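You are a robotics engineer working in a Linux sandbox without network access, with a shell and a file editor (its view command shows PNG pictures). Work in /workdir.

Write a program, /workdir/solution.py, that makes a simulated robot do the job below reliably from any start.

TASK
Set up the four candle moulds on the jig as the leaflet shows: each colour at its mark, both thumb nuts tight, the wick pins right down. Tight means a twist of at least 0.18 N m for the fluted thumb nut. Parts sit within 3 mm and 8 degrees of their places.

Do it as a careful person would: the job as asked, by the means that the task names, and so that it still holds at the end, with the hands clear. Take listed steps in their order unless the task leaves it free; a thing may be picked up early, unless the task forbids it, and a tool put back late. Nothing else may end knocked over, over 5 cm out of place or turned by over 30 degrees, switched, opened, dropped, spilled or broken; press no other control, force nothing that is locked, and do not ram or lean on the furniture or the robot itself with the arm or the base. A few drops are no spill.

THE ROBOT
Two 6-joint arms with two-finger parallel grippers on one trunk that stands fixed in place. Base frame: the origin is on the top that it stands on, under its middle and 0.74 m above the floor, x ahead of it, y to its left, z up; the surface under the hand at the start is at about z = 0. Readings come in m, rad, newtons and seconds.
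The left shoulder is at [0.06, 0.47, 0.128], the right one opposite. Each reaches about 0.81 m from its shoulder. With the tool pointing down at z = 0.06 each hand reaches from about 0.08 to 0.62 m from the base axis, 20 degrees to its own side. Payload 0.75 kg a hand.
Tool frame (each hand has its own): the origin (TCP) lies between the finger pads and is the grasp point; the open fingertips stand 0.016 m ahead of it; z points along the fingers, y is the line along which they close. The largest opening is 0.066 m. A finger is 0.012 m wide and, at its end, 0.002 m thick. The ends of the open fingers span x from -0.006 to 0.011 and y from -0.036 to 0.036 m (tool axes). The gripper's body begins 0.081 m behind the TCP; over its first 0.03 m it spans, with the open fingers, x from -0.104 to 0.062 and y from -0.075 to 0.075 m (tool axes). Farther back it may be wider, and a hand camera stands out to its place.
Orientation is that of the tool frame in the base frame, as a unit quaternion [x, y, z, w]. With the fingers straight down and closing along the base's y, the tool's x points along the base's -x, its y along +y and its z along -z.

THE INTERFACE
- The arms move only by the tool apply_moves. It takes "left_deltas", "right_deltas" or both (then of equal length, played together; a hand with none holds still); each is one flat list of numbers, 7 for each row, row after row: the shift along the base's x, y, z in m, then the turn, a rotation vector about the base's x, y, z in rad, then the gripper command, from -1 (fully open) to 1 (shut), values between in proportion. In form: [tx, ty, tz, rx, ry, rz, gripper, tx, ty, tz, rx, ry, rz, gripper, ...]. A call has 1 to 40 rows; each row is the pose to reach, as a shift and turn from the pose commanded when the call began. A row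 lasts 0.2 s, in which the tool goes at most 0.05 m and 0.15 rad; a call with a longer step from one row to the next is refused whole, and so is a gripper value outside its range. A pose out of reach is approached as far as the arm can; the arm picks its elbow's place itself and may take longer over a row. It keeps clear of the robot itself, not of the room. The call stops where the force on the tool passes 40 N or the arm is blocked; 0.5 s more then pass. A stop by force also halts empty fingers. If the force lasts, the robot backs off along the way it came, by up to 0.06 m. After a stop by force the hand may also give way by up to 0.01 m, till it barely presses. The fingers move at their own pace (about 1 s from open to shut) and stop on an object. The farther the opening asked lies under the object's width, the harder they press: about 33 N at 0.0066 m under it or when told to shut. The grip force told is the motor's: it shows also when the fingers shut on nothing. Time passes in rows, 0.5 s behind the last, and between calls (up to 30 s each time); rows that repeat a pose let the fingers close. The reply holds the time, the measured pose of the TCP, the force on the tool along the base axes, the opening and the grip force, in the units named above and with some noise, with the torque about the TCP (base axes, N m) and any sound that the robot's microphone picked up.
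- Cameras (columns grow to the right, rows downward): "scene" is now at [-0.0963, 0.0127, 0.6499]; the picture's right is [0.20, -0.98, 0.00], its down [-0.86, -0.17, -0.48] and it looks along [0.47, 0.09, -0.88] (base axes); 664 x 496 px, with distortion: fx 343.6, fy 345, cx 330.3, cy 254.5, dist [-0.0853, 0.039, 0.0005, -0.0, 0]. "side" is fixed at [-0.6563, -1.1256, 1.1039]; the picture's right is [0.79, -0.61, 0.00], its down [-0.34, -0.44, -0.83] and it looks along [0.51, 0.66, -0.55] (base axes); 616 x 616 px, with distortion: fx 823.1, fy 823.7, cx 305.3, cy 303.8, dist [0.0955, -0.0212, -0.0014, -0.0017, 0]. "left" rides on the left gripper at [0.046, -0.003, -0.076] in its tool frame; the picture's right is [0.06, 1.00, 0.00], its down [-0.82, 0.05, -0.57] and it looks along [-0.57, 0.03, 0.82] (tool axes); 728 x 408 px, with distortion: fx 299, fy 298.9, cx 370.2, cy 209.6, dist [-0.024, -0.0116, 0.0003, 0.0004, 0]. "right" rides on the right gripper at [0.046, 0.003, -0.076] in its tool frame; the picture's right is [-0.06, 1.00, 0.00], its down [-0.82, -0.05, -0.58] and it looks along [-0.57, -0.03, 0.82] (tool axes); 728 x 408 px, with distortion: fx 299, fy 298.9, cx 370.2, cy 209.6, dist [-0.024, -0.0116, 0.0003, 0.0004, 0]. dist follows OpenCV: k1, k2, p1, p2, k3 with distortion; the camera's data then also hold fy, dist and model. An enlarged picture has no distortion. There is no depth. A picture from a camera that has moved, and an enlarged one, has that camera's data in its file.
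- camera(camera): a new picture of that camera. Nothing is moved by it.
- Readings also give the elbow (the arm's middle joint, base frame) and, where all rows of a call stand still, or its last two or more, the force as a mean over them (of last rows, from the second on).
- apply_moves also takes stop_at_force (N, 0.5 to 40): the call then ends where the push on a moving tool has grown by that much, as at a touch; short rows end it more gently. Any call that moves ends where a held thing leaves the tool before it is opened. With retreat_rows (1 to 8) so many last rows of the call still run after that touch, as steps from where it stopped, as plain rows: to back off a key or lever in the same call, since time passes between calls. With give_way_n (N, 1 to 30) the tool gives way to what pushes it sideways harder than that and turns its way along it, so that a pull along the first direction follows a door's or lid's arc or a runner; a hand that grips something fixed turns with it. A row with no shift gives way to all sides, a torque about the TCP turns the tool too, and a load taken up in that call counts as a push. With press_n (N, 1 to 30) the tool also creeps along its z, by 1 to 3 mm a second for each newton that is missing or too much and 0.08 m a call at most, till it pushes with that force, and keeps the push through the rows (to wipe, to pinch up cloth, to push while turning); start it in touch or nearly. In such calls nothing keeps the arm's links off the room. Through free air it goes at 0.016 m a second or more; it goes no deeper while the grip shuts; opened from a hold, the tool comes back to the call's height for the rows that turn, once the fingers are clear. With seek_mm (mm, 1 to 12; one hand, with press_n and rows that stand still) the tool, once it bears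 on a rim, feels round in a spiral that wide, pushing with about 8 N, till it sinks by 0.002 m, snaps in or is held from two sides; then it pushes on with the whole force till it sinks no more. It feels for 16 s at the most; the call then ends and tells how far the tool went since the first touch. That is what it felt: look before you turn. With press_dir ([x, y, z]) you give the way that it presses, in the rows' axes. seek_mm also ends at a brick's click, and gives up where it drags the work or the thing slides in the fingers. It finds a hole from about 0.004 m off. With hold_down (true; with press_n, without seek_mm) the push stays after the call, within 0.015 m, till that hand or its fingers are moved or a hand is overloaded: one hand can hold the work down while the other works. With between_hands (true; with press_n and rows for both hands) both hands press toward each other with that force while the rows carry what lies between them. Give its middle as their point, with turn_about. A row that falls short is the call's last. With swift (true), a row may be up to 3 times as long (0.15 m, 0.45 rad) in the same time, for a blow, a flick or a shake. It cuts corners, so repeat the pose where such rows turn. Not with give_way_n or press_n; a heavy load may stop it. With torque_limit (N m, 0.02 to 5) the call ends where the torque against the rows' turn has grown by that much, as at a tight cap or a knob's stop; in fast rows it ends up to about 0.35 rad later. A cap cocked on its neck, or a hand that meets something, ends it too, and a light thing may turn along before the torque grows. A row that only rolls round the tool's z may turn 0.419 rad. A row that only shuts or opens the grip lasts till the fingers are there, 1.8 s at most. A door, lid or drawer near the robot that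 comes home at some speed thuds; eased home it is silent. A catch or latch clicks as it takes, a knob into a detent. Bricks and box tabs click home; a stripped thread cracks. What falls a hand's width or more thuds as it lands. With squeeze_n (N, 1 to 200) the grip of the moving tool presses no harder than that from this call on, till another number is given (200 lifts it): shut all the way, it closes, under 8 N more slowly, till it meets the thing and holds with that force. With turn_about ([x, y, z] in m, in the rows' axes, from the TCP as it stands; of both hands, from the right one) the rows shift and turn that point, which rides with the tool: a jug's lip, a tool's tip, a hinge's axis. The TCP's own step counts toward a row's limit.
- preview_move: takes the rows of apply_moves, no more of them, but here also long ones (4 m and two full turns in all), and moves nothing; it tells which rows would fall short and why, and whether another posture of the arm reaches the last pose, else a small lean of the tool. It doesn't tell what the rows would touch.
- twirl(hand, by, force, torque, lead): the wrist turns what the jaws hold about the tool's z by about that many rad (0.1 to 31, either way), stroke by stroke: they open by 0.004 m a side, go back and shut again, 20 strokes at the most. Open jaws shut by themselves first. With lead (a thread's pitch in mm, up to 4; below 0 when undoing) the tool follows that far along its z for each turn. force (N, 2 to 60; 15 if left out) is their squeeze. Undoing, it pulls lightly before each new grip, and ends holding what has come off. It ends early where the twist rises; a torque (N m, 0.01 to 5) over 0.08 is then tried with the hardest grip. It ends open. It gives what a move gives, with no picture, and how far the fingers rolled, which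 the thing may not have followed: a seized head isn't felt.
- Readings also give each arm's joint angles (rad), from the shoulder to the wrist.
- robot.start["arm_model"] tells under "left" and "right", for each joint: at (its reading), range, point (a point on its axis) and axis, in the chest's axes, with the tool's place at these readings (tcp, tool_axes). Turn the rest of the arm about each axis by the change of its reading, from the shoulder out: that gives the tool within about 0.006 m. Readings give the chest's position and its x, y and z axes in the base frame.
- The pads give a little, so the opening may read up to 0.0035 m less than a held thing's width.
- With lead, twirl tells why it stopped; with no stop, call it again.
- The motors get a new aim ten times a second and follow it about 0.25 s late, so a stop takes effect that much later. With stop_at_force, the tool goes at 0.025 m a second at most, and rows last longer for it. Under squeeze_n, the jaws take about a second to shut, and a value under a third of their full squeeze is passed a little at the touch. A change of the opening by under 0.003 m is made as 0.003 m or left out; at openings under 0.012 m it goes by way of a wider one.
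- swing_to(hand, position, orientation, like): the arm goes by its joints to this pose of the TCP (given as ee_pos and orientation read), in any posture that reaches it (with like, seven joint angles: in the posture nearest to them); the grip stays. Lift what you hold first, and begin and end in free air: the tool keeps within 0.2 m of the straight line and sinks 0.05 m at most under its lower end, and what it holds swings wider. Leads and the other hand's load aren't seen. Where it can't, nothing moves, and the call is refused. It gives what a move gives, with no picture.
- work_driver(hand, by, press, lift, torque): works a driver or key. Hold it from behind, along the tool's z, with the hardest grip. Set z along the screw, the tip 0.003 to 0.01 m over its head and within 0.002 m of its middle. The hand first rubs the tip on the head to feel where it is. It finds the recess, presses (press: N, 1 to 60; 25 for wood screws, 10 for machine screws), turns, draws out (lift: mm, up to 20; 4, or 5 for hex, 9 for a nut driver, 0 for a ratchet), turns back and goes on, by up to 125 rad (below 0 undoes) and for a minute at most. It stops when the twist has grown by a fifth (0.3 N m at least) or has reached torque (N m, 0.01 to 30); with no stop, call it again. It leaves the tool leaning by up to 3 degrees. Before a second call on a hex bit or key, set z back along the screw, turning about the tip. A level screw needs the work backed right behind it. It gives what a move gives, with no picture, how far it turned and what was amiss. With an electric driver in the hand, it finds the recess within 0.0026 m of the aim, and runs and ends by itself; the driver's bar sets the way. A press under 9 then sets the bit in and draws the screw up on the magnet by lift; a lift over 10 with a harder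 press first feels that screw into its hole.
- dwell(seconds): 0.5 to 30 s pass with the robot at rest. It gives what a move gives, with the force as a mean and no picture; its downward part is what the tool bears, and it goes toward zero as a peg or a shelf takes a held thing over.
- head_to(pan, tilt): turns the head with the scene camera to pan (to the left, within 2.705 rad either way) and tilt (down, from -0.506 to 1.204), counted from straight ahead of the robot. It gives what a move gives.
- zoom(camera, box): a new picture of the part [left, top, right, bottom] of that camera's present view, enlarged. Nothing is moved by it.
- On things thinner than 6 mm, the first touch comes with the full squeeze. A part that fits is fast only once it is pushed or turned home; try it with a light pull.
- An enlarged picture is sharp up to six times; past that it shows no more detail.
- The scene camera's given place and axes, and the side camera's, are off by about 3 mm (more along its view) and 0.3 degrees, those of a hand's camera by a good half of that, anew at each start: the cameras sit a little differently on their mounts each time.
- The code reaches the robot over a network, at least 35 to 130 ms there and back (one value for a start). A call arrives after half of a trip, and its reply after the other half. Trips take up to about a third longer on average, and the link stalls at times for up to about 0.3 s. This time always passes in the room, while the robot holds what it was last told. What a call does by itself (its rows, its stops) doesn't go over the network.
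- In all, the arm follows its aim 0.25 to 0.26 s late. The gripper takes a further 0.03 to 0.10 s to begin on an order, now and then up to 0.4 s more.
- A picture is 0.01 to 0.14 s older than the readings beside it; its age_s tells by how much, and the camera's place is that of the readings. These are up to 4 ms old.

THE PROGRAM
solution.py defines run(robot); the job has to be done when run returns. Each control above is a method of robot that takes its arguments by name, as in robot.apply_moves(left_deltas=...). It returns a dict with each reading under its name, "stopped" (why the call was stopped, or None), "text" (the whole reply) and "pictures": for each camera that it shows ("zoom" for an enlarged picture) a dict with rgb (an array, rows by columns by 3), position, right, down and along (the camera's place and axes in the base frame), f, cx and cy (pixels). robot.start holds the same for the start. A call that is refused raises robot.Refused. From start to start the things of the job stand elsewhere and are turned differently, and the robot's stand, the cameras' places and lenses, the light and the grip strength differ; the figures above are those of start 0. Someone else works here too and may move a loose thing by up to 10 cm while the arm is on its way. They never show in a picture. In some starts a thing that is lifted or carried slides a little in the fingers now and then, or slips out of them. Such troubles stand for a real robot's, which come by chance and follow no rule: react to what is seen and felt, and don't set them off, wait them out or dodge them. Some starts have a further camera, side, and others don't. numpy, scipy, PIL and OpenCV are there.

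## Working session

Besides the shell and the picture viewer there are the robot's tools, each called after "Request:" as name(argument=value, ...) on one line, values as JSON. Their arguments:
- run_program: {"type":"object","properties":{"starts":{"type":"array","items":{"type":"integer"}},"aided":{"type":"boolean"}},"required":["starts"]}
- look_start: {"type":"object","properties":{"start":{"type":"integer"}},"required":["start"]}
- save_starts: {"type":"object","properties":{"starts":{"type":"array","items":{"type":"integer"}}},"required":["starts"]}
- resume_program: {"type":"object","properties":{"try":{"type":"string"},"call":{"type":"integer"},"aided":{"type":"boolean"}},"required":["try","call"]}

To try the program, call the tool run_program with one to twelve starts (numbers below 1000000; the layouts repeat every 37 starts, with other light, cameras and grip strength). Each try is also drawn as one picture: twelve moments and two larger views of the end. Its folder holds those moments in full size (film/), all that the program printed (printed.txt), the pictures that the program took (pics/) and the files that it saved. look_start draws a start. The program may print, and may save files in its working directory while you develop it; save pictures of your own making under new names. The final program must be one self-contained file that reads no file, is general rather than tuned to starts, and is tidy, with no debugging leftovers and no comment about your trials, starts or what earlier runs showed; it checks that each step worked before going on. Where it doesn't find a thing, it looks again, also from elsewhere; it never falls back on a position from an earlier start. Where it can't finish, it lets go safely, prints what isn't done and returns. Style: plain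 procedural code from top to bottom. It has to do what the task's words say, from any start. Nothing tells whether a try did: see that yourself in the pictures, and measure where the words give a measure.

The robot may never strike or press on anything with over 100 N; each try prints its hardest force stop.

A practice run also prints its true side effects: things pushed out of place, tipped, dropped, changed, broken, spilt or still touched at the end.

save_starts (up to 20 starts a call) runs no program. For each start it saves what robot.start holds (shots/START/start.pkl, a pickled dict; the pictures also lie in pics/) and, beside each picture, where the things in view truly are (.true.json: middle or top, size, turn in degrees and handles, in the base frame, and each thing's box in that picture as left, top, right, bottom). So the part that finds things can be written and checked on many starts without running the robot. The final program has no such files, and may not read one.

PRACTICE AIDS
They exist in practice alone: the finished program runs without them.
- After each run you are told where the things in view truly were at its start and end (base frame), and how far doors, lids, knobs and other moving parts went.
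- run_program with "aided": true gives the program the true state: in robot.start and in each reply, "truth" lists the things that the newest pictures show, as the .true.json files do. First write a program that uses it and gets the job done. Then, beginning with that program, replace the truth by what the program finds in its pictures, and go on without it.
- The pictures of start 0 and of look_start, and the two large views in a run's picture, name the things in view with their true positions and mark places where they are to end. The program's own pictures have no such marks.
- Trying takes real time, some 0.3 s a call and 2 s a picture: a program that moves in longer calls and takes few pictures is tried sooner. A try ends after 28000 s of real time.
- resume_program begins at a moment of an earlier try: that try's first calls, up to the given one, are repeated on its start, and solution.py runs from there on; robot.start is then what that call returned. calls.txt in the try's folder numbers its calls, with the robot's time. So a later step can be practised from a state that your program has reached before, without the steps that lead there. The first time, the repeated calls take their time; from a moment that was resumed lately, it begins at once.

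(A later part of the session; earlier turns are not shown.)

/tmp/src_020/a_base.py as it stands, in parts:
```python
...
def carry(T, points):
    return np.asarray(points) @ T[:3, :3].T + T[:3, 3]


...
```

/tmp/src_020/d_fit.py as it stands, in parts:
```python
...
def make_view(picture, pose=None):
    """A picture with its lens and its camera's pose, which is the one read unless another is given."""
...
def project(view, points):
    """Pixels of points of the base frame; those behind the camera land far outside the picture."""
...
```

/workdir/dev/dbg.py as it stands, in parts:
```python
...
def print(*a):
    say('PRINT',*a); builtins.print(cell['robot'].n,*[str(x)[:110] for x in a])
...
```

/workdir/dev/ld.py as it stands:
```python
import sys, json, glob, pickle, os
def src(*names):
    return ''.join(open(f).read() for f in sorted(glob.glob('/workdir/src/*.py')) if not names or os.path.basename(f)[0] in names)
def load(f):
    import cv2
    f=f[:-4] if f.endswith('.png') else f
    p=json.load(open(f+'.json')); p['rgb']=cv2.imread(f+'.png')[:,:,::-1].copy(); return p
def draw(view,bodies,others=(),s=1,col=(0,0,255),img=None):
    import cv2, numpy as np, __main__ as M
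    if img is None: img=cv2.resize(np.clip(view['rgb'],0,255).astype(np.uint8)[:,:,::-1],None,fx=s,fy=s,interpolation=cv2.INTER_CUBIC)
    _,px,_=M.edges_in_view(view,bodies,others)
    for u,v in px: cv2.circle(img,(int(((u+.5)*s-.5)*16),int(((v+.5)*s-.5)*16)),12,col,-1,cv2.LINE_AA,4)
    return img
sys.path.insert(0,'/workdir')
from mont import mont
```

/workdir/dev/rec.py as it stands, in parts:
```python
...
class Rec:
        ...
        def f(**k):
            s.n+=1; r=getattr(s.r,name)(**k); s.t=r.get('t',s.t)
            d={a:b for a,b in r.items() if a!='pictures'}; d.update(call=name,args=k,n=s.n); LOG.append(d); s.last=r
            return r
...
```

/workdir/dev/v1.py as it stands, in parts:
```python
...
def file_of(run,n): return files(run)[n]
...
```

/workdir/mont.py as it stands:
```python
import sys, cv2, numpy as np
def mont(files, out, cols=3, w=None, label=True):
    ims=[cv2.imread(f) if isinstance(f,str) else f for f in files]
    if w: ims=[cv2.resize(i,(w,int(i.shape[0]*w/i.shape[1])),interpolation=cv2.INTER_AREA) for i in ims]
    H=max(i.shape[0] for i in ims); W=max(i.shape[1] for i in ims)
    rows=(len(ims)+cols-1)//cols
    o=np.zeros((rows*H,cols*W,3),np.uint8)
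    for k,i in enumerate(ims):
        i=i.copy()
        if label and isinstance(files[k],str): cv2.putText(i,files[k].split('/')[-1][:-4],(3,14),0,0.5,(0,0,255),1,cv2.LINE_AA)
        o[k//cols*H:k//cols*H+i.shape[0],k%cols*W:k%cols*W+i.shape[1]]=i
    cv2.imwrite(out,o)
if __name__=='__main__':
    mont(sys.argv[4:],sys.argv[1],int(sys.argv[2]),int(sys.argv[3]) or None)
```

```bash
cd /workdir/dev; cat s1.py; cat lg.sh tr.sh; ls ../runs | tail -15; time python3 s1.py 2>&1 | tail -70
```

```text
exec(open("off.py").read())
import re,time
def model_of(n,w):
    return JIG if n[0]=='jig' else RACK if n[0]=='rack' else hand_model(round(w*1000)) if n[0]=='hand' else part_model(*n)
rows=[]
for run in sorted(glob.glob('../runs/020_*')):
    run=os.path.basename(run); FT=pickle.load(open(f'../runs/{run}/fits.pkl','rb'))
    lines=open(f'../runs/{run}/out.txt').read().split('\n')
    for i,l in enumerate(lines):
        if ' set_fingers ' in l and ' 14.00 w' in l:
            head=[float(re.search(r'head (\S+)',x).group(1)) for x in lines[:i] if 'bring_over' in x and 'head' in x][-1]
            foot=[x for x in lines[:i] if 'check_held' in x and 'foot' in x][-1]; fy=float(re.search(r'foot \[\s*(\S+)\s+(\S+)',foot).group(2))
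            nxt=[x for x in lines[i:] if 'take_bearings' in x][0]; n=int(nxt.split()[0])
            f=[f for f in FT if f['n']==n and f['tag']=='bear'][0]
            name,T=f['others'][0]; m=part_model(*name)
            v=make_view(load(files(run)[n]),f['pose']); O=[(model_of(a,f['width']),P) for a,P in f['bodies']+f['others'][1:]]
            t0=time.time(); best=[]
            for z,lean in ((0,0),(6,0),(16,0),(6,10),(11,15),(15,8)):
                for a in (np.arange(0,360,60) if lean else [0]):
                    g=nudged(shifted(T,[0,0,z*MM]),np.r_[0,0,0,lean*DEG*np.sin(a*DEG),-lean*DEG*np.cos(a*DEG),0])
                    mo,sh,_=fit_edges([v],[(m,g)],[1.5*MM,1.5*MM,4*MM,6*DEG,6*DEG,2*DEG],O,None,(6,4,3,2,2))
                    best.append((evidence(v,(m,mo@g),O),sh,mo@g))
            e,sh,P=max(best,key=lambda b:b[0])
            high=np.arctan2(-P[1,2],-P[0,2])/DEG
            pinch=wrap((head+90*(-1 if fy>0 else 1))*DEG)/DEG
            pr=[x for x in lines[i:] if 'press_seal' in x][0]; j=lines.index(pr)
            Fz=[float(re.search(r'F \[[^,]+,[^,]+,([^\]]+)\]',x).group(1)) for x in lines[i:j] if ' glide ' in x and ' F [' in x]
            print(run[4:],n,name[1],'share %.2f'%sh,'off',(P[:3,3]-T[:3,3])*1000,'lean %.0f high %.0f pinch %.0f'%(lean_of(P)/DEG,high,pinch),'raised' in pr,np.round(Fz),'%.1fs'%(time.time()-t0))
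#!/bin/bash
# lg.sh run from to [width]
grep -v -e relax -e ' travel ' -e PRINT /workdir/runs/$1/out.txt | sed 's/  */ /g; s/ left / L /; s/ right / R /; s/\[ /[/g; s/take_bearings/bear/; s/check_held/held/; s/set_fingers/fing/' | awk -v a=$2 -v b=$3 '$1>=a && $1<=b' | sed -E 's/(-?[0-9]+\.[0-9])[0-9]/\1/g2' | cut -c1-${4:-150}
#!/bin/bash
# tr.sh run [from to]: moves, hunts and troubles only
./lg.sh $1 ${2:-0} ${3:-9999} ${4:-140} | grep -E '=====|TROUBLE|RESULT|fit_anyhow|NO PLAN|Trace|Error' | grep -v injected
018_start8
018_start9
019_start0
020_start0
020_start1
020_start10
020_start12
020_start13
020_start15
020_start17
020_start18
020_start19
020_start3
020_start6
020_start9
start0 49 teal share 0.92 off [-0.68 -0.39  0.49] lean 1 high 69 pinch -0 False [ 0.  5. 13. -6.] 0.3s
start0 87 yellow share 0.81 off [ 0.05  0.42 10.36] lean 15 high -177 pinch 29 False [-8.  6. 14. -7.] 0.3s
start0 154 pink share 0.71 off [ 0.1   0.68 11.23] lean 19 high 178 pinch 45 True [12.] 0.3s
start0 345 purple share 0.90 off [ 0.39  0.49 -0.71] lean 5 high 72 pinch 135 False [ 5. 21. -8.  5. 23. -8.] 0.3s
start1 51 teal share 0.79 off [-0.27 -0.49 10.35] lean 18 high 180 pinch -0 False [-2.  5. 17. -7.] 0.3s
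start1 89 yellow share 0.90 off [-0.63 -0.1   0.23] lean 0 high -43 pinch 30 False [-0.  4.  9. -7.] 0.3s
start1 138 purple share 0.94 off [ 0.29 -0.33 -0.33] lean 4 high 81 pinch 0 False [-2.  5. 17. -8.] 0.3s
start1 184 pink share 0.92 off [0.1  0.1  1.23] lean 2 high 77 pinch 1 False [ 5. 20. -7.  5. 24. -6.] 0.3s
start10 49 pink share 0.92 off [-0.2   0.3   1.99] lean 4 high -141 pinch 136 False [-2.  6. 29. -8.] 0.3s
start10 76 yellow share 0.86 off [-0.32  0.46  0.17] lean 1 high -41 pinch 30 False [-7.  5. 23. -8.] 0.3s
start10 119 purple share 0.88 off [ 0.27  0.73 -0.07] lean 1 high 169 pinch 0 False [-3.  5. 17. -7.] 0.3s
start10 180 teal share 0.85 off [-0.01 -0.45  9.43] lean 17 high 175 pinch 0 False [-0.  8. 23. -8.] 0.3s
start12 45 teal share 0.79 off [0.17 0.09 9.64] lean 21 high 178 pinch 0 False [-2.  4. 16. -6.] 0.3s
start12 70 yellow share 0.95 off [-0.52 -0.03  0.31] lean 3 high 65 pinch 30 False [ 4. 17. -6.] 0.3s
start12 131 purple share 0.92 off [ 0.37  0.01 -0.47] lean 3 high 92 pinch -0 False [-1.  5. 20. -7.] 0.3s
start12 178 pink share 0.77 off [-0.39  0.06  0.27] lean 5 high 49 pinch 136 False [-0.  5. 20. -7.] 0.3s
start13 48 teal share 0.83 off [ 0.06 -0.06  9.32] lean 18 high 179 pinch 0 False [-3.  6. 25. -7.] 0.3s
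start13 77 yellow share 0.90 off [0.51 0.84 0.33] lean 1 high -107 pinch 30 False [-1.  5. 22. -8.] 0.3s
start13 105 purple share 0.90 off [ 0.57 -0.03  0.85] lean 1 high 137 pinch -44 False [ 5. 18. -7.] 0.3s
start13 181 pink share 0.76 off [-0.23  0.13 10.2 ] lean 17 high -86 pinch 136 True [1. 6.] 0.3s
start15 53 teal share 0.76 off [-0.37 -0.74  9.8 ] lean 18 high 178 pinch -0 False [-1.  1. 16. -7.] 0.3s
start15 90 yellow share 0.97 off [0.39 0.3  0.31] lean 0 high -9 pinch 30 False [-1.  5. 14. -6.] 0.3s
start15 137 purple share 0.84 off [-0.06  0.32 10.22] lean 15 high 137 pinch -1 False [-1.  5. 18. -6.] 0.3s
start15 190 pink share 0.79 off [-0.29 -0.12 11.44] lean 16 high -151 pinch 136 False [ 1.  5. 15. -8.] 0.3s
start17 50 teal share 0.96 off [-0.83 -0.17  0.09] lean 1 high 143 pinch 0 False [-2.  5. 15. -6.] 0.3s
start17 88 yellow share 0.94 off [-0.43 -0.24  0.19] lean 0 high -35 pinch 30 False [-3.  5. 15. -6.] 0.3s
start17 152 purple share 0.96 off [ 0.46 -0.05 -0.13] lean 4 high 76 pinch -1 False [-1.  5. 19. -7.] 0.3s
start17 199 pink share 0.86 off [0.09 0.94 0.57] lean 3 high -71 pinch 1 False [ 5. 20. -6.] 0.3s
start18 65 teal share 0.89 off [-0.5  -0.65  0.17] lean 1 high 88 pinch -0 False [ 1.  4. 16. -7.] 0.3s
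start18 102 yellow share 0.89 off [-0.56  0.11  0.5 ] lean 0 high -15 pinch 30 False [-1.  4. 19. -6.] 0.3s
start18 149 pink share 0.80 off [-0.4   0.27 -0.04] lean 4 high 31 pinch 136 False [ 0.  4. 16. -8.] 0.3s
start18 198 purple share 0.80 off [ 0.21  0.19 10.01] lean 15 high -21 pinch -1 False [-1.  5. 20. -8.] 0.3s
start19 70 teal share 0.95 off [-0.49 -0.18  0.14] lean 0 high -169 pinch -0 False [-1.  4. 19. -7.] 0.3s
start19 96 yellow share 0.83 off [ 0.1   0.54 11.44] lean 17 high 179 pinch 29 False [-3.  6. 17. -6.] 0.3s
start19 157 pink share 0.80 off [-0.76  0.01  8.98] lean 13 high 164 pinch 136 False [ 0.  5. 19. -7.] 0.3s
start19 205 purple share 0.93 off [-0.24  0.39  0.12] lean 0 high 176 pinch -1 False [-0.  4. 16. -7.] 0.3s
start3 54 pink share 0.64 off [ 0.76 -0.23 10.22] lean 14 high -79 pinch 31 False [ 6. 21. -7.  5. 24. -7.] 0.3s
start3 96 teal share 0.73 off [ 0.75 -0.21 11.01] lean 7 high -174 pinch 0 False [-1.  5. 17. -7.] 0.3s
start3 123 yellow share 0.88 off [ 0.12  0.48 10.47] lean 16 high 31 pinch 30 False [-3.  7. 17. -7.] 0.3s
start3 187 purple share 0.88 off [-0.5   0.43  0.63] lean 1 high 155 pinch -45 False [-2.  5. 21. -8.] 0.3s
start6 46 pink share 0.83 off [0.5  0.43 0.08] lean 4 high -73 pinch 0 False [ 5. 35. -8.] 0.3s
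start6 76 teal share 0.95 off [0.01 0.08 0.41] lean 1 high -19 pinch 0 False [ 6. 22. -7.] 0.3s
start6 106 yellow share 0.85 off [ 0.1   0.09 -0.19] lean 1 high -62 pinch 30 False [-2.  5. 25. -8.] 0.3s
start6 132 purple share 0.88 off [ 0.21 -0.05 -0.77] lean 4 high 94 pinch -1 False [-2.  5. 17. -7.] 0.3s
start9 49 pink share 0.88 off [-0.3  -0.14  0.65] lean 2 high 73 pinch -135 False [ 5. 17. -6.] 0.3s
start9 78 teal share 0.96 off [ 0.24 -0.06  0.61] lean 0 high 131 pinch 0 False [-2.  5. 19. -7.] 0.3s
start9 136 purple share 0.96 off [ 0.37  0.27 -0.22] lean 4 high 84 pinch -0 False [-1.  6. 24. -8.] 0.3s
start9 171 yellow share 0.86 off [-0.11  0.69 11.94] lean 18 high -176 pinch 31 False [-1.  5.  7. -6.] 0.4s
real	0m16.820s
user	0m16.812s
sys	0m0.155s
```

```bash
cd /workdir/dev; bash tr.sh 020_start3 600 9999; bash lg.sh 020_start3 925 985 130 | grep -v fit_held
```

```text
627 837 ===== nut -> R nut right 0.19 tilt -0.0 cant 0.0 head 57.2 40.8 at [350.3 -229.2 0. ] to [243.5 -132.0 111. ]
775 1023 ===== pin -> pink pin R 8.43 tilt 24.0 cant 0.0 head -120.3 29.6 at [381.4 -301.7 4.5 ] to [244.0 78.9 22. ]
804 1070 ===== pin -> teal pin R 3.67 tilt -8.0 cant 0.0 head 44.6 29.6 at [381.2 -341.7 4.5 ] to [243.8 -11.0 22. ]
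832 1106 ===== pin -> yellow pin R 2.63 tilt -0.0 cant 0.0 head 59.6 29.6 at [381.0 -381.7 4.5 ] to [243.6 -87.0 22. ]
913 1194 ===== pin -> purple pin R 2.57 tilt -0.0 cant 0.0 head -0.3 29.6 at [380.8 -421.7 4.5 ] to [243.4 -177.0 22. ]
978 1269 fit_anyhow pin 0.78 point [327.8 -208.1 14. ] [291.4 -178.0 17.5] lean 98.6 low 0.6
978 1269 ===== pin -> yellow pin R 5.01 tilt -0.0 cant 0.0 head 89.9 29.6 at [243.4 -177.0 22. ] to [243.6 -87.0 22. ]
1010 1321 ===== pin -> purple pin R 26.56 tilt 42.6 cant -0.7 head 138.0 29.6 at [251.9 -141.8 25.1] to [243.4 -177.0 22. ]
1025 1340 TROUBLE Trouble('the fingers have not closed on the pin')
1056 1367 fit_anyhow pin 0.76 point [328.7 -207.2 17. ] [291.3 -178.0 17.2] lean 98.2 low 0.7
1056 1367 ===== pin -> purple pin R 37.35 tilt 42.2 cant -0.1 head 137.5 29.6 at [251.8 -141.7 24.3] to [243.4 -177.0 22. ]
1071 1400 TROUBLE Trouble('the fingers have not closed on the pin')
1103 1428 fit_anyhow pin 0.77 point [327.8 -208.1 14. ] [291.2 -177.8 17.1] lean 98.7 low 0.1
1103 1428 ===== pin -> table R 29.03 tilt -10.7 cant 0.5 head -42.5 29.6 at [251.7 -141.6 25.2] to [153.3 -6.6 9.2 ]
1147 1514 fit_anyhow pin 0.86 point [80.9 -72.7 8. ] [109.6 -39.8 5.7] lean 85.5 low -0.5
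1147 1514 ===== pin -> purple pin R 13.97 tilt 37.5 cant -0.1 head 47.2 29.6 at [146.3 -0.2 2.1] to [243.4 -177.0 22. ]
926 1213 held R 0.84/14 change [-12.6 -1.5 -1.5 0.7 -7.4 0.0] foot [-9.5 -1.6 105.9 ] axis [6.9 0.8 -56.8]
926 1213 bear R 0.78 [-0.4 0.3 1.0 0.2 -0.1 0. ]
926 1213 look_ahead purple pin held off [2.03 14.3 145.1 7.8 -1.1 -0. ]
927 1215 bring_over 2.57 tool [243.6 -174.9 129.4] tilt 0.4 head 89.8 q [1.0 0.0 1.5 0. 1.7 -0.5]
930 1215 held R 0.88/27 change [12.8 1.5 -0.2 -0.7 6.9 -0.0] foot [3.2 -0.0 105.6] axis [0. 0.1 -57.3 ]
930 1215 bear R 0.81 [0.1 -0.2 -1.0 0.0 0.1 -0.0]
930 1215 look_ahead purple pin held off [-3.94 -12.2 113.2 -6.2 0.6 0. ]
931 1218 glide R moved [2.52 1.6 -14.9] off [-0.2 0.9 -0.7 -0.2 0.0 0.1] F [7.5, 11.5, 4.7] w 16.7
933 1218 held R 0.97/14 change [-6.6 -0.7 0.0 0.3 -3.8 0.0] foot [-3.4 -0.8 105.6] axis [3.8 0.5 -57.1]
933 1218 bear R 0.77 [-0.1 -0.0 0.1 0.0 -0.0 0. ]
933 1218 look_ahead purple pin held off [0.33 7.1 97.3 3.6 -0.3 0. ]
934 1220 glide R moved [0.16 -0.2 -17.3] off [-0.1 0.2 0.0 -0.0 -0.2 0.2] F [0.7, 0.7, 3.9] w 16.7
934 1220 enter True
935 1224 glide R moved [0.35 -0.2 -78.2] off [0.2 0.0 7.7 0.7 -0.4 -0.1] F [-0.5, 0.3, 21.0] w 16.7
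936 1224 held R 1.00/1 change [5.1 0.6 -1.8 -0.5 2.6 -0.0] foot [1.7 -0.1 103.8] axis [1.2 0.0 -57.2]
936 1224 bear R 0.71 [0.2 -0.1 -0.5 0.0 0.1 -0.0]
936 1224 look_ahead purple pin held off [0.41 -3.7 3.3 -1.8 0.1 0. ]
936 1224 push_home False
937 1229 glide R moved [0.02 -0.5 102.7] off [0.7 -0.9 -1.0 0.1 -0.2 -0.0] F [0.8, 0.5, -7.3] w 16.7
938 1230 glide R moved [-0.5 0.81 -9.5] off [0.2 -0.1 -1.6 0.1 0. 0.0] F [2.1, 1.3, 6.0] w 16.7
940 1230 held R 0.88/14 change [0.2 1.1 0.2 -0.5 0.4 -0.0] foot [1.9 0.9 104.0] axis [0.8 -0.5 -57.2]
940 1230 bear R 0.77 [-0.2 0.0 0.1 -0.0 -0.1 0.0]
940 1230 look_ahead purple pin held off [-0.93 -0.2 96.2 -0.3 0.4 0. ]
941 1233 glide R moved [0.13 -1.1 -16.3] off [0.0 -0.7 -0.0 -0.2 0.1 0.1] F [6.9, 11.8, 4.2] w 16.7
941 1233 enter True
942 1237 glide R moved [-0.17 0.4 -78.0] off [-0.1 -0.2 7.8 0.5 -0.3 0.0] F [1.1, -0.6, 26.6] w 16.7
943 1237 held R 1.00/1 change [3.7 0.6 -0.7 -0.4 1.9 -0.0] foot [5.7 1.6 103.3] axis [-1.1 -1.0 -57.2]
943 1237 bear R 0.68 [0.4 -0.1 -0.1 0.0 0.1 0.0]
943 1237 look_ahead purple pin held off [0.04 -3.1 2.4 -1.3 0.3 -0. ]
943 1237 push_home True
945 1239 fing R 29.70 w 29.7 N 0.0 moved [1.2 -0.3 0.4 0.1 -0.0 -0.2 ]
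947 1240 bear R 0.72 [-0.1 0.0 0.0 -0.0 -0.0 -0.0]
947 1240 measure R pin 0.88/1 arm [-0.0 0.0 0.0 0. 0. -0. ] part [244.0 -176.9 22.2] -0.0 0.3
947 1240 sits True
959 1248 survey missing ['pin']
973 1262 bear R 0.81 [0.3 0.5 -1.3 0.1 0.3 0.1 ]
973 1262 look_down_on [333.76 -211.0 5. ] ('right', array([388.3, -302.9, 264.0]))
977 1269 bear R 0.75 [-0.4 -1.5 2.3 0.2 -0.1 -0.2 ]
977 1269 look_down_on [327.82 -208.1 14. ] ('right', array([177.5 , -466.9, 230.8]))
978 1269 fit_anyhow pin 0.78 point [327.8 -208.1 14. ] [291.4 -178.0 17.5] lean 98.6 low 0.6
978 1269 examine pin [333.76 -211.0 5. ] [291.4 -178.0 16.9] lean 98.6 low 0.0
978 1269 hunt pin False [291.4 -178.06 16.9] lean 98.6 low 0.0
978 1269 ===== pin -> yellow pin R 5.01 tilt -0.0 cant 0.0 head 89.9 29.6 at [243.4 -177.0 22. ] to [243.6 -87.0 22. ]
981 1293 measure R pin 0.79/1 arm [0.5 0.6 0.0 -0.1 -0.0 0.0] part [244.1 -177.2 21.9] 0.0 0.1
982 1294 glide R moved [0.38 -0.6 -32.6] off [-0.3 -0.0 0.8 -0. 0.0 0.1] F [0.5, 1.0, 5.7] w 29.7
983 1294 measure R pin 0.83/1 arm [-0.0 0.0 -0.1 -0.0 0.0 0. ] part [244.4 -177.4 21.9] 0.0 0.2
984 1296 glide R moved [0.49 0.0 -22.1] off [-0.1 0.2 0.2 -0.0 0.0 0.0] F [0.7, 2.0, 6.3] w 29.7
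```

```bash
cd /workdir/dev; cat > p5.py <<'E'
# pin statistics: for each pin move: tilt, number of enter tries, results
import glob,re,sys,os
for run in sorted(glob.glob('../runs/%s_*'%sys.argv[1])):
    L=open(run+'/out.txt').read().split('\n'); cur=None; out=[]
    for l in L:
        if '=====' in l:
            m=re.search(r'===== (.*) -> (.*) (left|right) (\S+) tilt (\S+)',l)
            cur=None
            if m.group(1).endswith(sys.argv[2]): cur=[m.group(2)[:6],m.group(3)[0],'%d'%round(float(m.group(5))),'']; out.append(cur)
        elif cur is not None:
            if ' enter ' in l: cur[3]+='e' if 'True' in l else 'x'
            if ' push_home ' in l: cur[3]+='P' if 'True' in l else 's'
            if ' sits ' in l: cur[3]+='+' if 'True' in l else '-'
            if 'TROUBLE' in l: cur[3]+='T'
            if ' bring_over ' in l and 'tilt' in l: cur[3]+='(%d)'%round(float(re.search(r'tilt (\S+)',l).group(1)))
    print(os.path.basename(run)[4:],' | '.join(' '.join(c) for c in out))
E
python3 p5.py 020 pin; python3 p5.py 020 nut;  python3 p5.py 020 cap; python3 p5.py 020 bar; python3 p5.py 020 tube
```

```text
start0 
start1 
start10 pink p l -48 (-49)eP+ | teal p l -48 (-50)eP+ | yellow r -48 (-50)xxxxxxx(-59)es---T(1) | yellow r 29 (-57)eseseseseseses---T(4) | yellow r 37 (-49)eP+ | purple r 24 (25)eP+
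start12 teal p r 24 (26)xxxeP+ | pink p l 8 (11)eP+ | teal p r 24 (25)xxxxxeP+ | yellow r -8 (-6)eP+ | purple r 0 (1)eP+
start13 
start15 
start17 teal p r 24 (26)xxxeP+ | pink p l 8 (9)eP+ | teal p r 24 (24)xeP+ | yellow r -8 (-6)eP+ | purple r 0 (2)eP+
start18 teal p r 16 (15)eP+ | pink p l 8 (11)esT | pink p r 59 T | pink p l 30 (-57)eP+ | teal p r 16 (16)eP+ | yellow r 8 (11)xeP+ | purple r 0 (1)eP+
start19 teal p r 24 (23)eP+ | pink p l -8 (-5)eP+ | teal p r 24 (23)eP+ | yellow r -8 (-9)esT | yellow r 9 (8)eP+ | purple r 0 (0)eP+
start3 pink p r 24 (24)eP+ | teal p r -8 (-7)eP+ | yellow r 0 (0)x(-11)xxxxxx(14)xeP+ | purple r 0 (0)eseP+ | yellow r 0 (-1)xeP+ | purple r 43 T | purple r 42 T | table r -11 (-3) | purple r 38 (-45)eP+
start6 pink p l -48 (-50)eP+ | teal p l -48 (-50)eP+ | yellow r -48 (-46)eP+ | purple r 24 (22)eP+
start9 pink p r 24 (23)eP+ | teal p r 8 (8)eP+ | yellow r 0 (1)eP+ | purple r 0 (1)xeP+
start0 
start1 right  r 0 (0)es(20)xes(55)esTT | left n l 0 T | left n l -8 (-10)eP
start10 left n l -8 (-9)eP+ | right  l 16 (16)eP+
start12 right  r 0 (5)eP+ | left n r -24 (-24)eP+
start13 
start15 right  r 0 T | right  r -8 (-9)eP+ | table r -44 (58) | table l -20 (38) | left n l 0 T | left n l 23 T | left n l 0 T | left n r -22 T
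start17 right  r 0 (0)eP+ | left n r 24 (24)eP+
start18 left n r 24 (24)xeP+ | right  r 8 (8)eP+
start19 right  r 0 (-1)es(11)eP+ | left n r -24 (-22)xeP+
start3 left n r -8 (-9)eP+ | right  r 0 (5)eP+
start6 left n l 16 (16)eP+ | right  l -32 (-31)eseP+
start9 left n r 8 (8)eP+ | right  r 0 (0)eP+
start0 
start1 teal c l 0 (0)eP+ | yellow r 0 (1)eP+ | purple r 8 (8)eP+ | pink c r 32 (32)eP-T | pink c l 58 T | yellow r 5 T | yellow r -3 T | purple r -8 (-8)eP+ | table r -26 (61) | yellow r 0 (0)eP+
start10 pink c l -16 (-15)eP+ | teal c l 0 (0)eP+ | yellow l 16 (16)eP+ | purple l 0 (0)eP+
start12 pink c l 0 (1)eP+ | teal c l 8 (8)eP+ | yellow r 0 (1)eP+ | purple r 0 (1)eseP+
start13 
start15 pink c l -16 (-16)eP+ | teal c r 16 (16)eP+ | yellow r 0 (1)eP+ | purple r 16 (16)eP+
start17 pink c l 0 (0)eP+ | teal c r 8 (8)eP+ | yellow r -16 (-16)eP+ | purple r -8 (-8)eP+
start18 pink c l 0 (0)eP+ | teal c l 0 (0)eP+ | yellow r 0 (1)eP+ | purple r 0 (0)eP+
start19 pink c l 0 (0)eP+ | teal c l 0 (0)eP+ | yellow r 0 (0)eP+ | purple r 0 (0)eP+
start3 pink c l 16 (16)eP+ | teal c l 8 (8)eP+ | yellow r 0 (0)eP+ | purple r 0 (0)eP+
start6 pink c l 0 (0)eP+ | teal c l -8 (-7)eP+ | purple r 24 (24)eP+ | table r 0 (0) | yellow l 0 (0)eP+
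start9 pink c l 8 (8)eP+ | teal c l -16 (-16)eP+ | yellow r 0 (0)eP+ | purple r 0 (0)eP+
start0 
start1 left b l -8 (-8)eP+ | right  r -16 (-16)eP+ | table r -31  | table r -31 (-37) | right  r 0 (-1)eP+
start10 left b l 0 (0)eP+ | right  l -24 (-24)eP+
start12 left b l 16 (16)eP+ | table l 16 (16) | right  r 0 (-1)xeP+
start13 
start15 right  r -24 (-25)eP+ | left b l 24 (24)eP+
start17 left b l 24 (24)eP+ | right  r -32 (-32)eP+
start18 left b l 8 (8)eP+ | table l 0 (0) | right  r 0 (0)eP+
start19 left b l 0 (0)eP+ | right  r -16 (-16)eP+
start3 left b l 0 (0)eP+ | right  r -8 (-8)eP+
start6 left b l 0 (-1)eP+ | table l 0 (-1) | right  l 0 (0)eP+
start9 left b r 8 (8)eP+ | right  r 0 (0)eP+
start0 
start1 pink t l 0 (0)eP+ | teal t l 0 (0)eP+ | yellow r 0 (0)eP+ | table l 0 (0) | purple r 0 (0)eP+
start10 pink t l -8 (-8)eP+ | teal t l 0 (0)eP+ | yellow l 0 (0)eP+ | purple l 0 (0)eP+
start12 pink t l 8 (8)eP+ | teal t l 0 (0)eP+ | yellow l 8 (8)eP+ | purple l -32 (-32)eP+
start13 
start15 teal t l 0 (0)eP+ | yellow l 8 (8)eP+ | table l 0 (0) | purple r 0 (0)eP+ | pink t l 32 (32)eP+
start17 pink t l -8 (-8)eP+ | teal t l 0 (0)eP+ | yellow l 8 (8)eP+ | purple l -24 (-24)eP+
start18 pink t l 16 (16)eP+ | teal t l 0 (0)eP+ | yellow l 8 (8)eP+ | purple l -24 (-23)eP+
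start19 pink t l 0 (0)eP+ | teal t l 0 (0)eP+ | yellow l 8 (8)eP+ | purple r 0 (0)eP+
start3 pink t l 0 (0)eP+ | teal t l 0 (0)eP+ | yellow l 16 (16)eP+ | table l 0 (0) | purple r 0 (0)eP+
start6 pink t l 0 (0)eP+ | teal t l 0 (0)eP+ | yellow l 0 (0)eP+ | purple l 0 (0)eP+
start9 pink t l 8 (8)eP+ | teal t l 16 (16)eP+ | yellow r -8 (-8)eP+ | purple r 0 (0)eP+
```

```bash
cd /workdir/dev; cat v1.py; bash lg.sh 020_start3 832 913 130 | grep -v -e fit_held -e bear
```

```text
from ld import *
exec(src('a','b','c','d','e','f','g','h','i'))
import re
def model_of(n,w):
    return JIG if n[0]=='jig' else RACK if n[0]=='rack' else hand_model(round(w*1000)) if n[0]=='hand' else part_model(*n)
@functools.cache
def files(run):
    N=[d['n'] for d in pickle.load(open(f'../runs/{run}/log.pkl','rb')) if d['call'] in('camera','zoom')]
    F=sorted(glob.glob(f'../runs/{run}/pics/*.png'),key=lambda f:int(os.path.basename(f).split('_')[0]))[-len(N):]
    return dict(zip(N,F))
def file_of(run,n): return files(run)[n]
def pic(run,n,box=None,s=1,tags=None):
    F=[f for f in pickle.load(open(f'../runs/{run}/fits.pkl','rb')) if f['n']==n and (not tags or f['tag'] in tags)]
    p=load(file_of(run,n)); img=None
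    for f in F:
        v=make_view(p,f['pose']); B=[(model_of(m,f['width']),T) for m,T in f['bodies']]; O=[(model_of(m,f['width']),T) for m,T in f['others']]
        img=draw(v,B,O,s,{'bear':(0,0,255),'held':(0,255,0),'meas':(255,0,0)}[f['tag']],img)
    if img is None: img=cv2.resize(p['rgb'][:,:,::-1],None,fx=s,fy=s,interpolation=cv2.INTER_CUBIC)
    if box: img=img[int(box[1]*s):int(box[3]*s),int(box[0]*s):int(box[2]*s)].copy()
    cv2.putText(img,f'{run[4:]} {n}',(3,14),0,0.5,(0,0,255),1,cv2.LINE_AA); return img
if __name__=='__main__':
    ims=[]; run=None; full=os.environ.get('FULL')
    for a in sys.argv[1:]:
        if '_' in a: run=a
        else: ims.append(pic(run,int(a),None if full else (180,0,560,280),1 if full else 1.25))
    mont(ims,'../pics/a.png',2 if full else 3)
832 1106 measure R pin 0.87/1 arm [-0.0 -0. -0. -0. 0. -0. ] part [244.5 -11.0 22.1] -179.9 0.3
832 1106 sits True
832 1106 ===== pin -> yellow pin R 2.63 tilt -0.0 cant 0.0 head 59.6 29.6 at [381.0 -381.7 4.5 ] to [243.6 -87.0 22. ]
836 1117 measure R pin 0.71/1 arm [0.0 0.0 0.7 -0.1 -0.0 -0.0] part [380.8 -381.1 4.7 ] -30.3 0.1
837 1119 glide R moved [-0.2 2.23 -36.1] off [-0.2 -0.7 -0.1 0.1 -0.2 -0.1] F [1.1, -0.6, 4.8] w 29.4
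838 1119 measure R pin 0.87/1 arm [-0.1 0.0 0.1 -0.2 -0.2 0. ] part [380.7 -380.8 4.5] -30.3 0.3
839 1120 glide R moved [0.09 0.2 -21.1] off [-0.3 -0.6 0.6 -0.2 -0.0 -0.2] F [1.7, -0.5, 5.4] w 29.4
841 1122 fing R 0.00 w 16.7 N 19.2 moved [-0.2 0.1 -0.2 0.0 0.0 -0.0]
844 1123 held R 0.92/14 change [0.4 1.2 -0.5 -0.7 0.0 0. ] foot [0.8 1.2 108.3] axis [0.1 -0.7 -57.3 ]
847 1128 held R 0.93/16 change [-11.3 -3.2 -3.2 1.6 -7.4 0.1] foot [-10.5 -1.9 105.0] axis [7.5 0.9 -56.8 ]
847 1128 look_ahead yellow pin held off [0.76 12.8 145.4 7.4 -1.5 0. ]
848 1130 bring_over 2.67 tool [243.6 -85.8 130.3] tilt -0.1 head 89.8 q [1.1 0.3 1.1 0.0 1.8 -0.4]
850 1130 held R 0.95/14 change [-5.3 0.6 -2.7 -0.1 -3.7 -0.0] foot [-15.8 -1.3 102.3] axis [11.2 0.7 -56.1]
850 1130 look_ahead yellow pin held off [-2.52 6.1 107.5 3.7 0.4 -0. ]
851 1132 glide R moved [1.92 1.5 -9.6] off [0.1 0.8 -0.0 -0.0 0.2 0.0] F [-6.2, -15.5, -8.8] w 16.7
853 1132 held R 0.89/14 change [1.1 -0.8 -0.2 0.5 0.5 0.1 ] foot [-14.7 -2.1 102.0] axis [10.7 1.3 -56.2]
853 1132 look_ahead yellow pin held off [0.69 -0.4 98.0 -0.5 -0.4 0. ]
854 1135 glide R moved [-1.45 -1.8 -4.6] off [-1.5 -1.3 13.3 1.6 -0.6 0.0] F [6.0, 15.7, 15.2] w 16.7
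854 1135 enter False
855 1136 glide R moved [1.54 1.7 12.2] off [0.0 0.3 -1.4 0.0 0.1 0.1] F [-7.9, -16.1, -8.5] w 16.7
858 1138 held R 0.87/14 change [0.7 -0.2 0.3 0.0 0.5 -0.0] foot [-13.9 -2.3 102.3] axis [10.1 1.4 -56.3]
858 1138 look_ahead yellow pin held off [1.54 -1.2 142.3 -0.5 -0.2 0. ]
859 1140 bring_over 2.98 tool [243.9 -82.3 125.0] tilt -10.7 head 90.1 q [1.1 0.3 1.0 -0.0 1.9 -0.4]
861 1140 held R 0.97/14 change [-2.7 0.6 -1.6 -0.1 -2.0 -0.0] foot [-16.7 -1.7 100.7] axis [12.1 1.2 -55.9]
861 1140 look_ahead yellow pin held off [-0.8 3.68 108.0 2.1 0.3 -0. ]
862 1142 glide R moved [1.17 -0.1 -11.8] off [0.9 -0.2 -1.6 -0.0 0.2 0.0] F [-0.8, -2.8, 1.2] w 16.7
864 1142 held R 0.86/14 change [5.1 -2.9 0.4 1.5 2.9 0.2] foot [-11.5 -4.6 101.1] axis [9.2 2.7 -56.4]
864 1142 look_ahead yellow pin held off [3.34 -5.3 96.8 -3.0 -1.2 -0. ]
865 1144 glide R moved [-0.45 -1.2 -2.8] off [0.7 -1.3 13.5 1.4 -0.8 0.0] F [7.4, 15.8, 14.8] w 16.7
865 1144 enter False
866 1146 glide R moved [-0.7 0.79 13. ] off [0.0 -0.5 -0.4 0.1 -0.1 0.0] F [-6.4, -15.7, -9.7] w 16.7
867 1146 glide R moved [0.74 0.8 -9.0] off [-0.0 0.3 -0.4 0.1 -0.0 0.0] F [0.4, 1.8, 4.0] w 16.7
869 1146 held R 0.85/14 change [-7.0 2.0 -3.0 -1.0 -4.6 -0.3 ] foot [-18.5 -2.6 98.0] axis [13.8 1.7 -55.5]
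869 1146 look_ahead yellow pin held off [-0.94 7.8 99.5 4.7 1.0 0. ]
870 1149 glide R moved [-1.57 0.5 -8.4] off [-1.5 0.1 11.2 1.6 -0.4 -0.0] F [-4.8, -9.1, 8.5] w 17.0
870 1149 enter False
871 1150 glide R moved [-0.48 -0.5 15.6] off [-1.2 -0.3 -0.1 0.1 0.1 0.1] F [-7.8, -16.6, -8.1] w 16.7
872 1151 glide R moved [0.5 -0.14 -7.3 ] off [0.0 -0.5 1.5 0.0 0.0 -0.0] F [8.7, 19.7, 6.9] w 16.7
874 1151 held R 0.83/14 change [2.9 -0.5 -1.1 0.2 2.1 0.0] foot [-15.5 -3.1 96.9] axis [11.7 1.9 -56.0]
874 1151 look_ahead yellow pin held off [-0.41 -2.6 101.4 -2.0 -0.1 0. ]
875 1154 glide R moved [-1.62 -0.9 -8.3] off [-1.3 -0.1 12.9 1.6 -0.7 -0.2] F [7.8, 16.5, 13.4] w 16.7
875 1154 enter False
876 1156 glide R moved [2.05 -0.5 14.0] off [-0.1 -0.6 -0.0 0.0 -0.0 0.0] F [-8.9, -16.4, -8.5] w 16.7
877 1157 glide R moved [0.82 1.8 -8.1] off [0.6 0.3 0.8 0.0 0. -0.3] F [1.3, 3.1, 6.2] w 16.7
879 1157 held R 0.78/14 change [-3.5 0.5 -1.3 -0.3 -2.1 -0.0] foot [-19.0 -2.6 95.5] axis [13.7 1.6 -55.6 ]
879 1157 look_ahead yellow pin held off [0.24 4.5 99.2 2.1 0.2 -0. ]
880 1160 glide R moved [-2.62 2.6 -12.1] off [-1.8 2.8 7.1 1.5 -0.4 0.3] F [5.2, 14.0, 20.5] w 16.7
880 1160 enter False
881 1161 glide R moved [2.58 -3.3 19.3] off [0.7 0.2 -0.4 -0.0 0.0 0.1] F [-9.7, -16.0, -9.1] w 16.5
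882 1162 glide R moved [0.02 -1.2 -3.5] off [0.7 -0.1 4.9 0.6 -0.3 -0.0] F [8.6, 18.9, 9.6] w 16.5
884 1162 held R 0.82/14 change [8.8 -0.8 1.1 0.5 6.4 0.1] foot [-10.2 -3.4 96.6] axis [7.4 2.1 -56.7]
884 1162 look_ahead yellow pin held off [1.65 -8.7 103.8 -5.7 -0.7 0. ]
885 1166 glide R moved [-2.99 -1.4 -7.1] off [-2.6 0.3 15.9 2.3 -0.6 0.3] F [4.8, 14.1, 14.5] w 14.6
885 1166 enter False
886 1167 glide R moved [1.29 0.0 10.0] off [-1.3 -0.4 -1.0 0.2 -0.0 -0.1] F [-7.4, -14.1, -8.5] w 14.6
887 1168 glide R moved [1.51 1.2 -9.0] off [-0.4 0.1 -1.0 0.0 0.1 -0.1] F [0.9, 3.3, 5.5] w 14.6
889 1168 held R 0.86/26 change [35.5 2.1 4.9 -1.1 21.0 0.0] foot [25.2 -1.3 101.6 ] axis [-13.4 1.0 -55.7 ]
889 1168 look_ahead yellow pin held off [-1.87 -34.9 97.0 -21.0 1.1 -0. ]
890 1171 glide R moved [-1.43 -1.6 -2.3] off [-1.8 0.2 7.4 0.8 -0.5 0.0] F [5.5, 12.1, 10.6] w 14.3
890 1171 enter False
891 1172 glide R moved [0.98 -1.2 18.3] off [-0.2 -0.3 -1.2 0.0 0.0 0.0] F [-6.6, -10.3, -6.7] w 14.3
895 1175 held R 0.84/31 change [1.5 1.3 0.3 -0.7 1.1 0.2] foot [26.8 0.0 101.9] axis [-14.4 0.2 -55.4]
895 1175 look_ahead yellow pin held off [-0.13 -2.1 142.4 -1.2 0.6 -0. ]
896 1177 bring_over 4.82 tool [244.1 -86.2 126.7 ] tilt 13.5 head 89.3 q [1.0 0.0 1.4 0.1 1.3 -0.5]
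898 1177 held R 0.84/18 change [-11.3 -0.2 3.1 0.1 -6.3 -0.0] foot [15.4 -0.2 105.0] axis [-8.2 0.3 -56.7 ]
898 1177 look_ahead yellow pin held off [-0.14 10.4 107.0 5.9 -0.1 -0. ]
899 1179 glide R moved [0.12 0.2 -8.3 ] off [0.3 0.4 0.1 -0.0 0.2 0.0] F [-5.0, -10.7, -6.1] w 14.3
901 1179 held R 0.81/14 change [13.6 0.2 -2.6 -0.1 8.4 0.0] foot [29.0 0.0 102.4] axis [-16.4 0.2 -54.8]
901 1179 look_ahead yellow pin held off [-0.98 -14.0 98.4 -8.4 0.3 -0. ]
902 1181 glide R moved [-1.15 -2.6 -11.9] off [-0.7 -0.4 5.5 0.7 -0.3 -0.0] F [6.4, 12.6, 8.6] w 14.0
902 1181 enter False
903 1183 glide R moved [2.09 0.3 20.2] off [0.6 -0.7 -1.1 0. 0.1 -0.2] F [-6.6, -10.2, -8.0] w 14.0
904 1184 glide R moved [0.17 -0.6 -8.3] off [0.1 -0.7 -0.5 -0.2 0.0 -0.4] F [4.3, 6.0, 5.3] w 14.0
906 1184 held R 0.91/18 change [-12.1 -0.2 3.6 0.2 -6.7 -0.0] foot [16.8 -0.2 106.0] axis [-9.9 0.4 -56.4]
906 1184 look_ahead yellow pin held off [1.06 10.6 97.8 6.5 -0.2 -0. ]
907 1187 glide R moved [-0.86 1.5 -14.6] off [-0.8 0.4 2.3 0.5 -0.2 -0.0] F [-5.1, -10.0, -3.3] w 14.0
907 1187 enter True
908 1191 glide R moved [-0.17 0.4 -81.2] off [-0.3 0.3 7.0 0.3 -0.3 0.3] F [2.4, 2.1, 20.5] w 13.5
909 1191 held R 0.75/1 change [-1.8 -0.2 0.1 -0. -0.6 0.0] foot [15.0 -0.4 106.2] axis [-9.2 0.4 -56.5]
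909 1191 look_ahead yellow pin held off [0.63 2.3 0.5 0.9 -0.3 -0. ]
909 1191 push_home True
911 1193 fing R 27.30 w 27.3 N 0.2 moved [0. 0.3 0.4 0.2 -0.0 -0.0]
913 1194 measure R pin 0.68/1 arm [-0.0 -0.0 -0.0 0. 0. -0. ] part [243.4 -87.8 23.0] 0.2 1.3
913 1194 sits True
913 1194 ===== pin -> purple pin R 2.57 tilt -0.0 cant 0.0 head -0.3 29.6 at [380.8 -421.7 4.5 ] to [243.4 -177.0 22. ]
```

```bash
cd /workdir/dev; cat ld.py; cat > p6.py <<'E'
exec(open("v1.py").read().split("if __name__")[0])
ims=[]; run=None
for a in sys.argv[1:]:
    if '_' in a: run=a; continue
    n=int(a)
    F=[f for f in pickle.load(open(f'../runs/{run}/fits.pkl','rb')) if f['n']==n and f['tag']=='held'][0]
    p=load(file_of(run,n)); v=make_view(p,F['pose']); T=F['bodies'][0][1]
    img=np.ascontiguousarray(p['rgb'][:,:,::-1]).copy()
    for z in (0,0.02,0.04):
        for s in (-1,1):
            u=project(v,carry(T,[0,0,z])+[0,s*0.006,0]); cv2.circle(img,(int(u[0]),int(u[1])),2,(0,255,0),-1)
    img=img[:,114:614].copy(); cv2.putText(img,f'{run[4:]} {n}',(3,14),0,0.5,(0,0,255),1,cv2.LINE_AA); ims.append(img)
mont(ims,'../pics/a.png',3)
E
python3 p6.py 020_start3 844 847 850 853 864 869 926 930 933
```

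```text
import sys, json, glob, pickle, os
def src(*names):
    return ''.join(open(f).read() for f in sorted(glob.glob('/workdir/src/*.py')) if not names or os.path.basename(f)[0] in names)
def load(f):
    import cv2
    f=f[:-4] if f.endswith('.png') else f
    p=json.load(open(f+'.json')); p['rgb']=cv2.imread(f+'.png')[:,:,::-1].copy(); return p
def draw(view,bodies,others=(),s=1,col=(0,0,255),img=None):
    import cv2, numpy as np, __main__ as M
    if img is None: img=cv2.resize(np.clip(view['rgb'],0,255).astype(np.uint8)[:,:,::-1],None,fx=s,fy=s,interpolation=cv2.INTER_CUBIC)
    _,px,_=M.edges_in_view(view,bodies,others)
    for u,v in px: cv2.circle(img,(int(((u+.5)*s-.5)*16),int(((v+.5)*s-.5)*16)),12,col,-1,cv2.LINE_AA,4)
    return img
sys.path.insert(0,'/workdir')
from mont import mont
```

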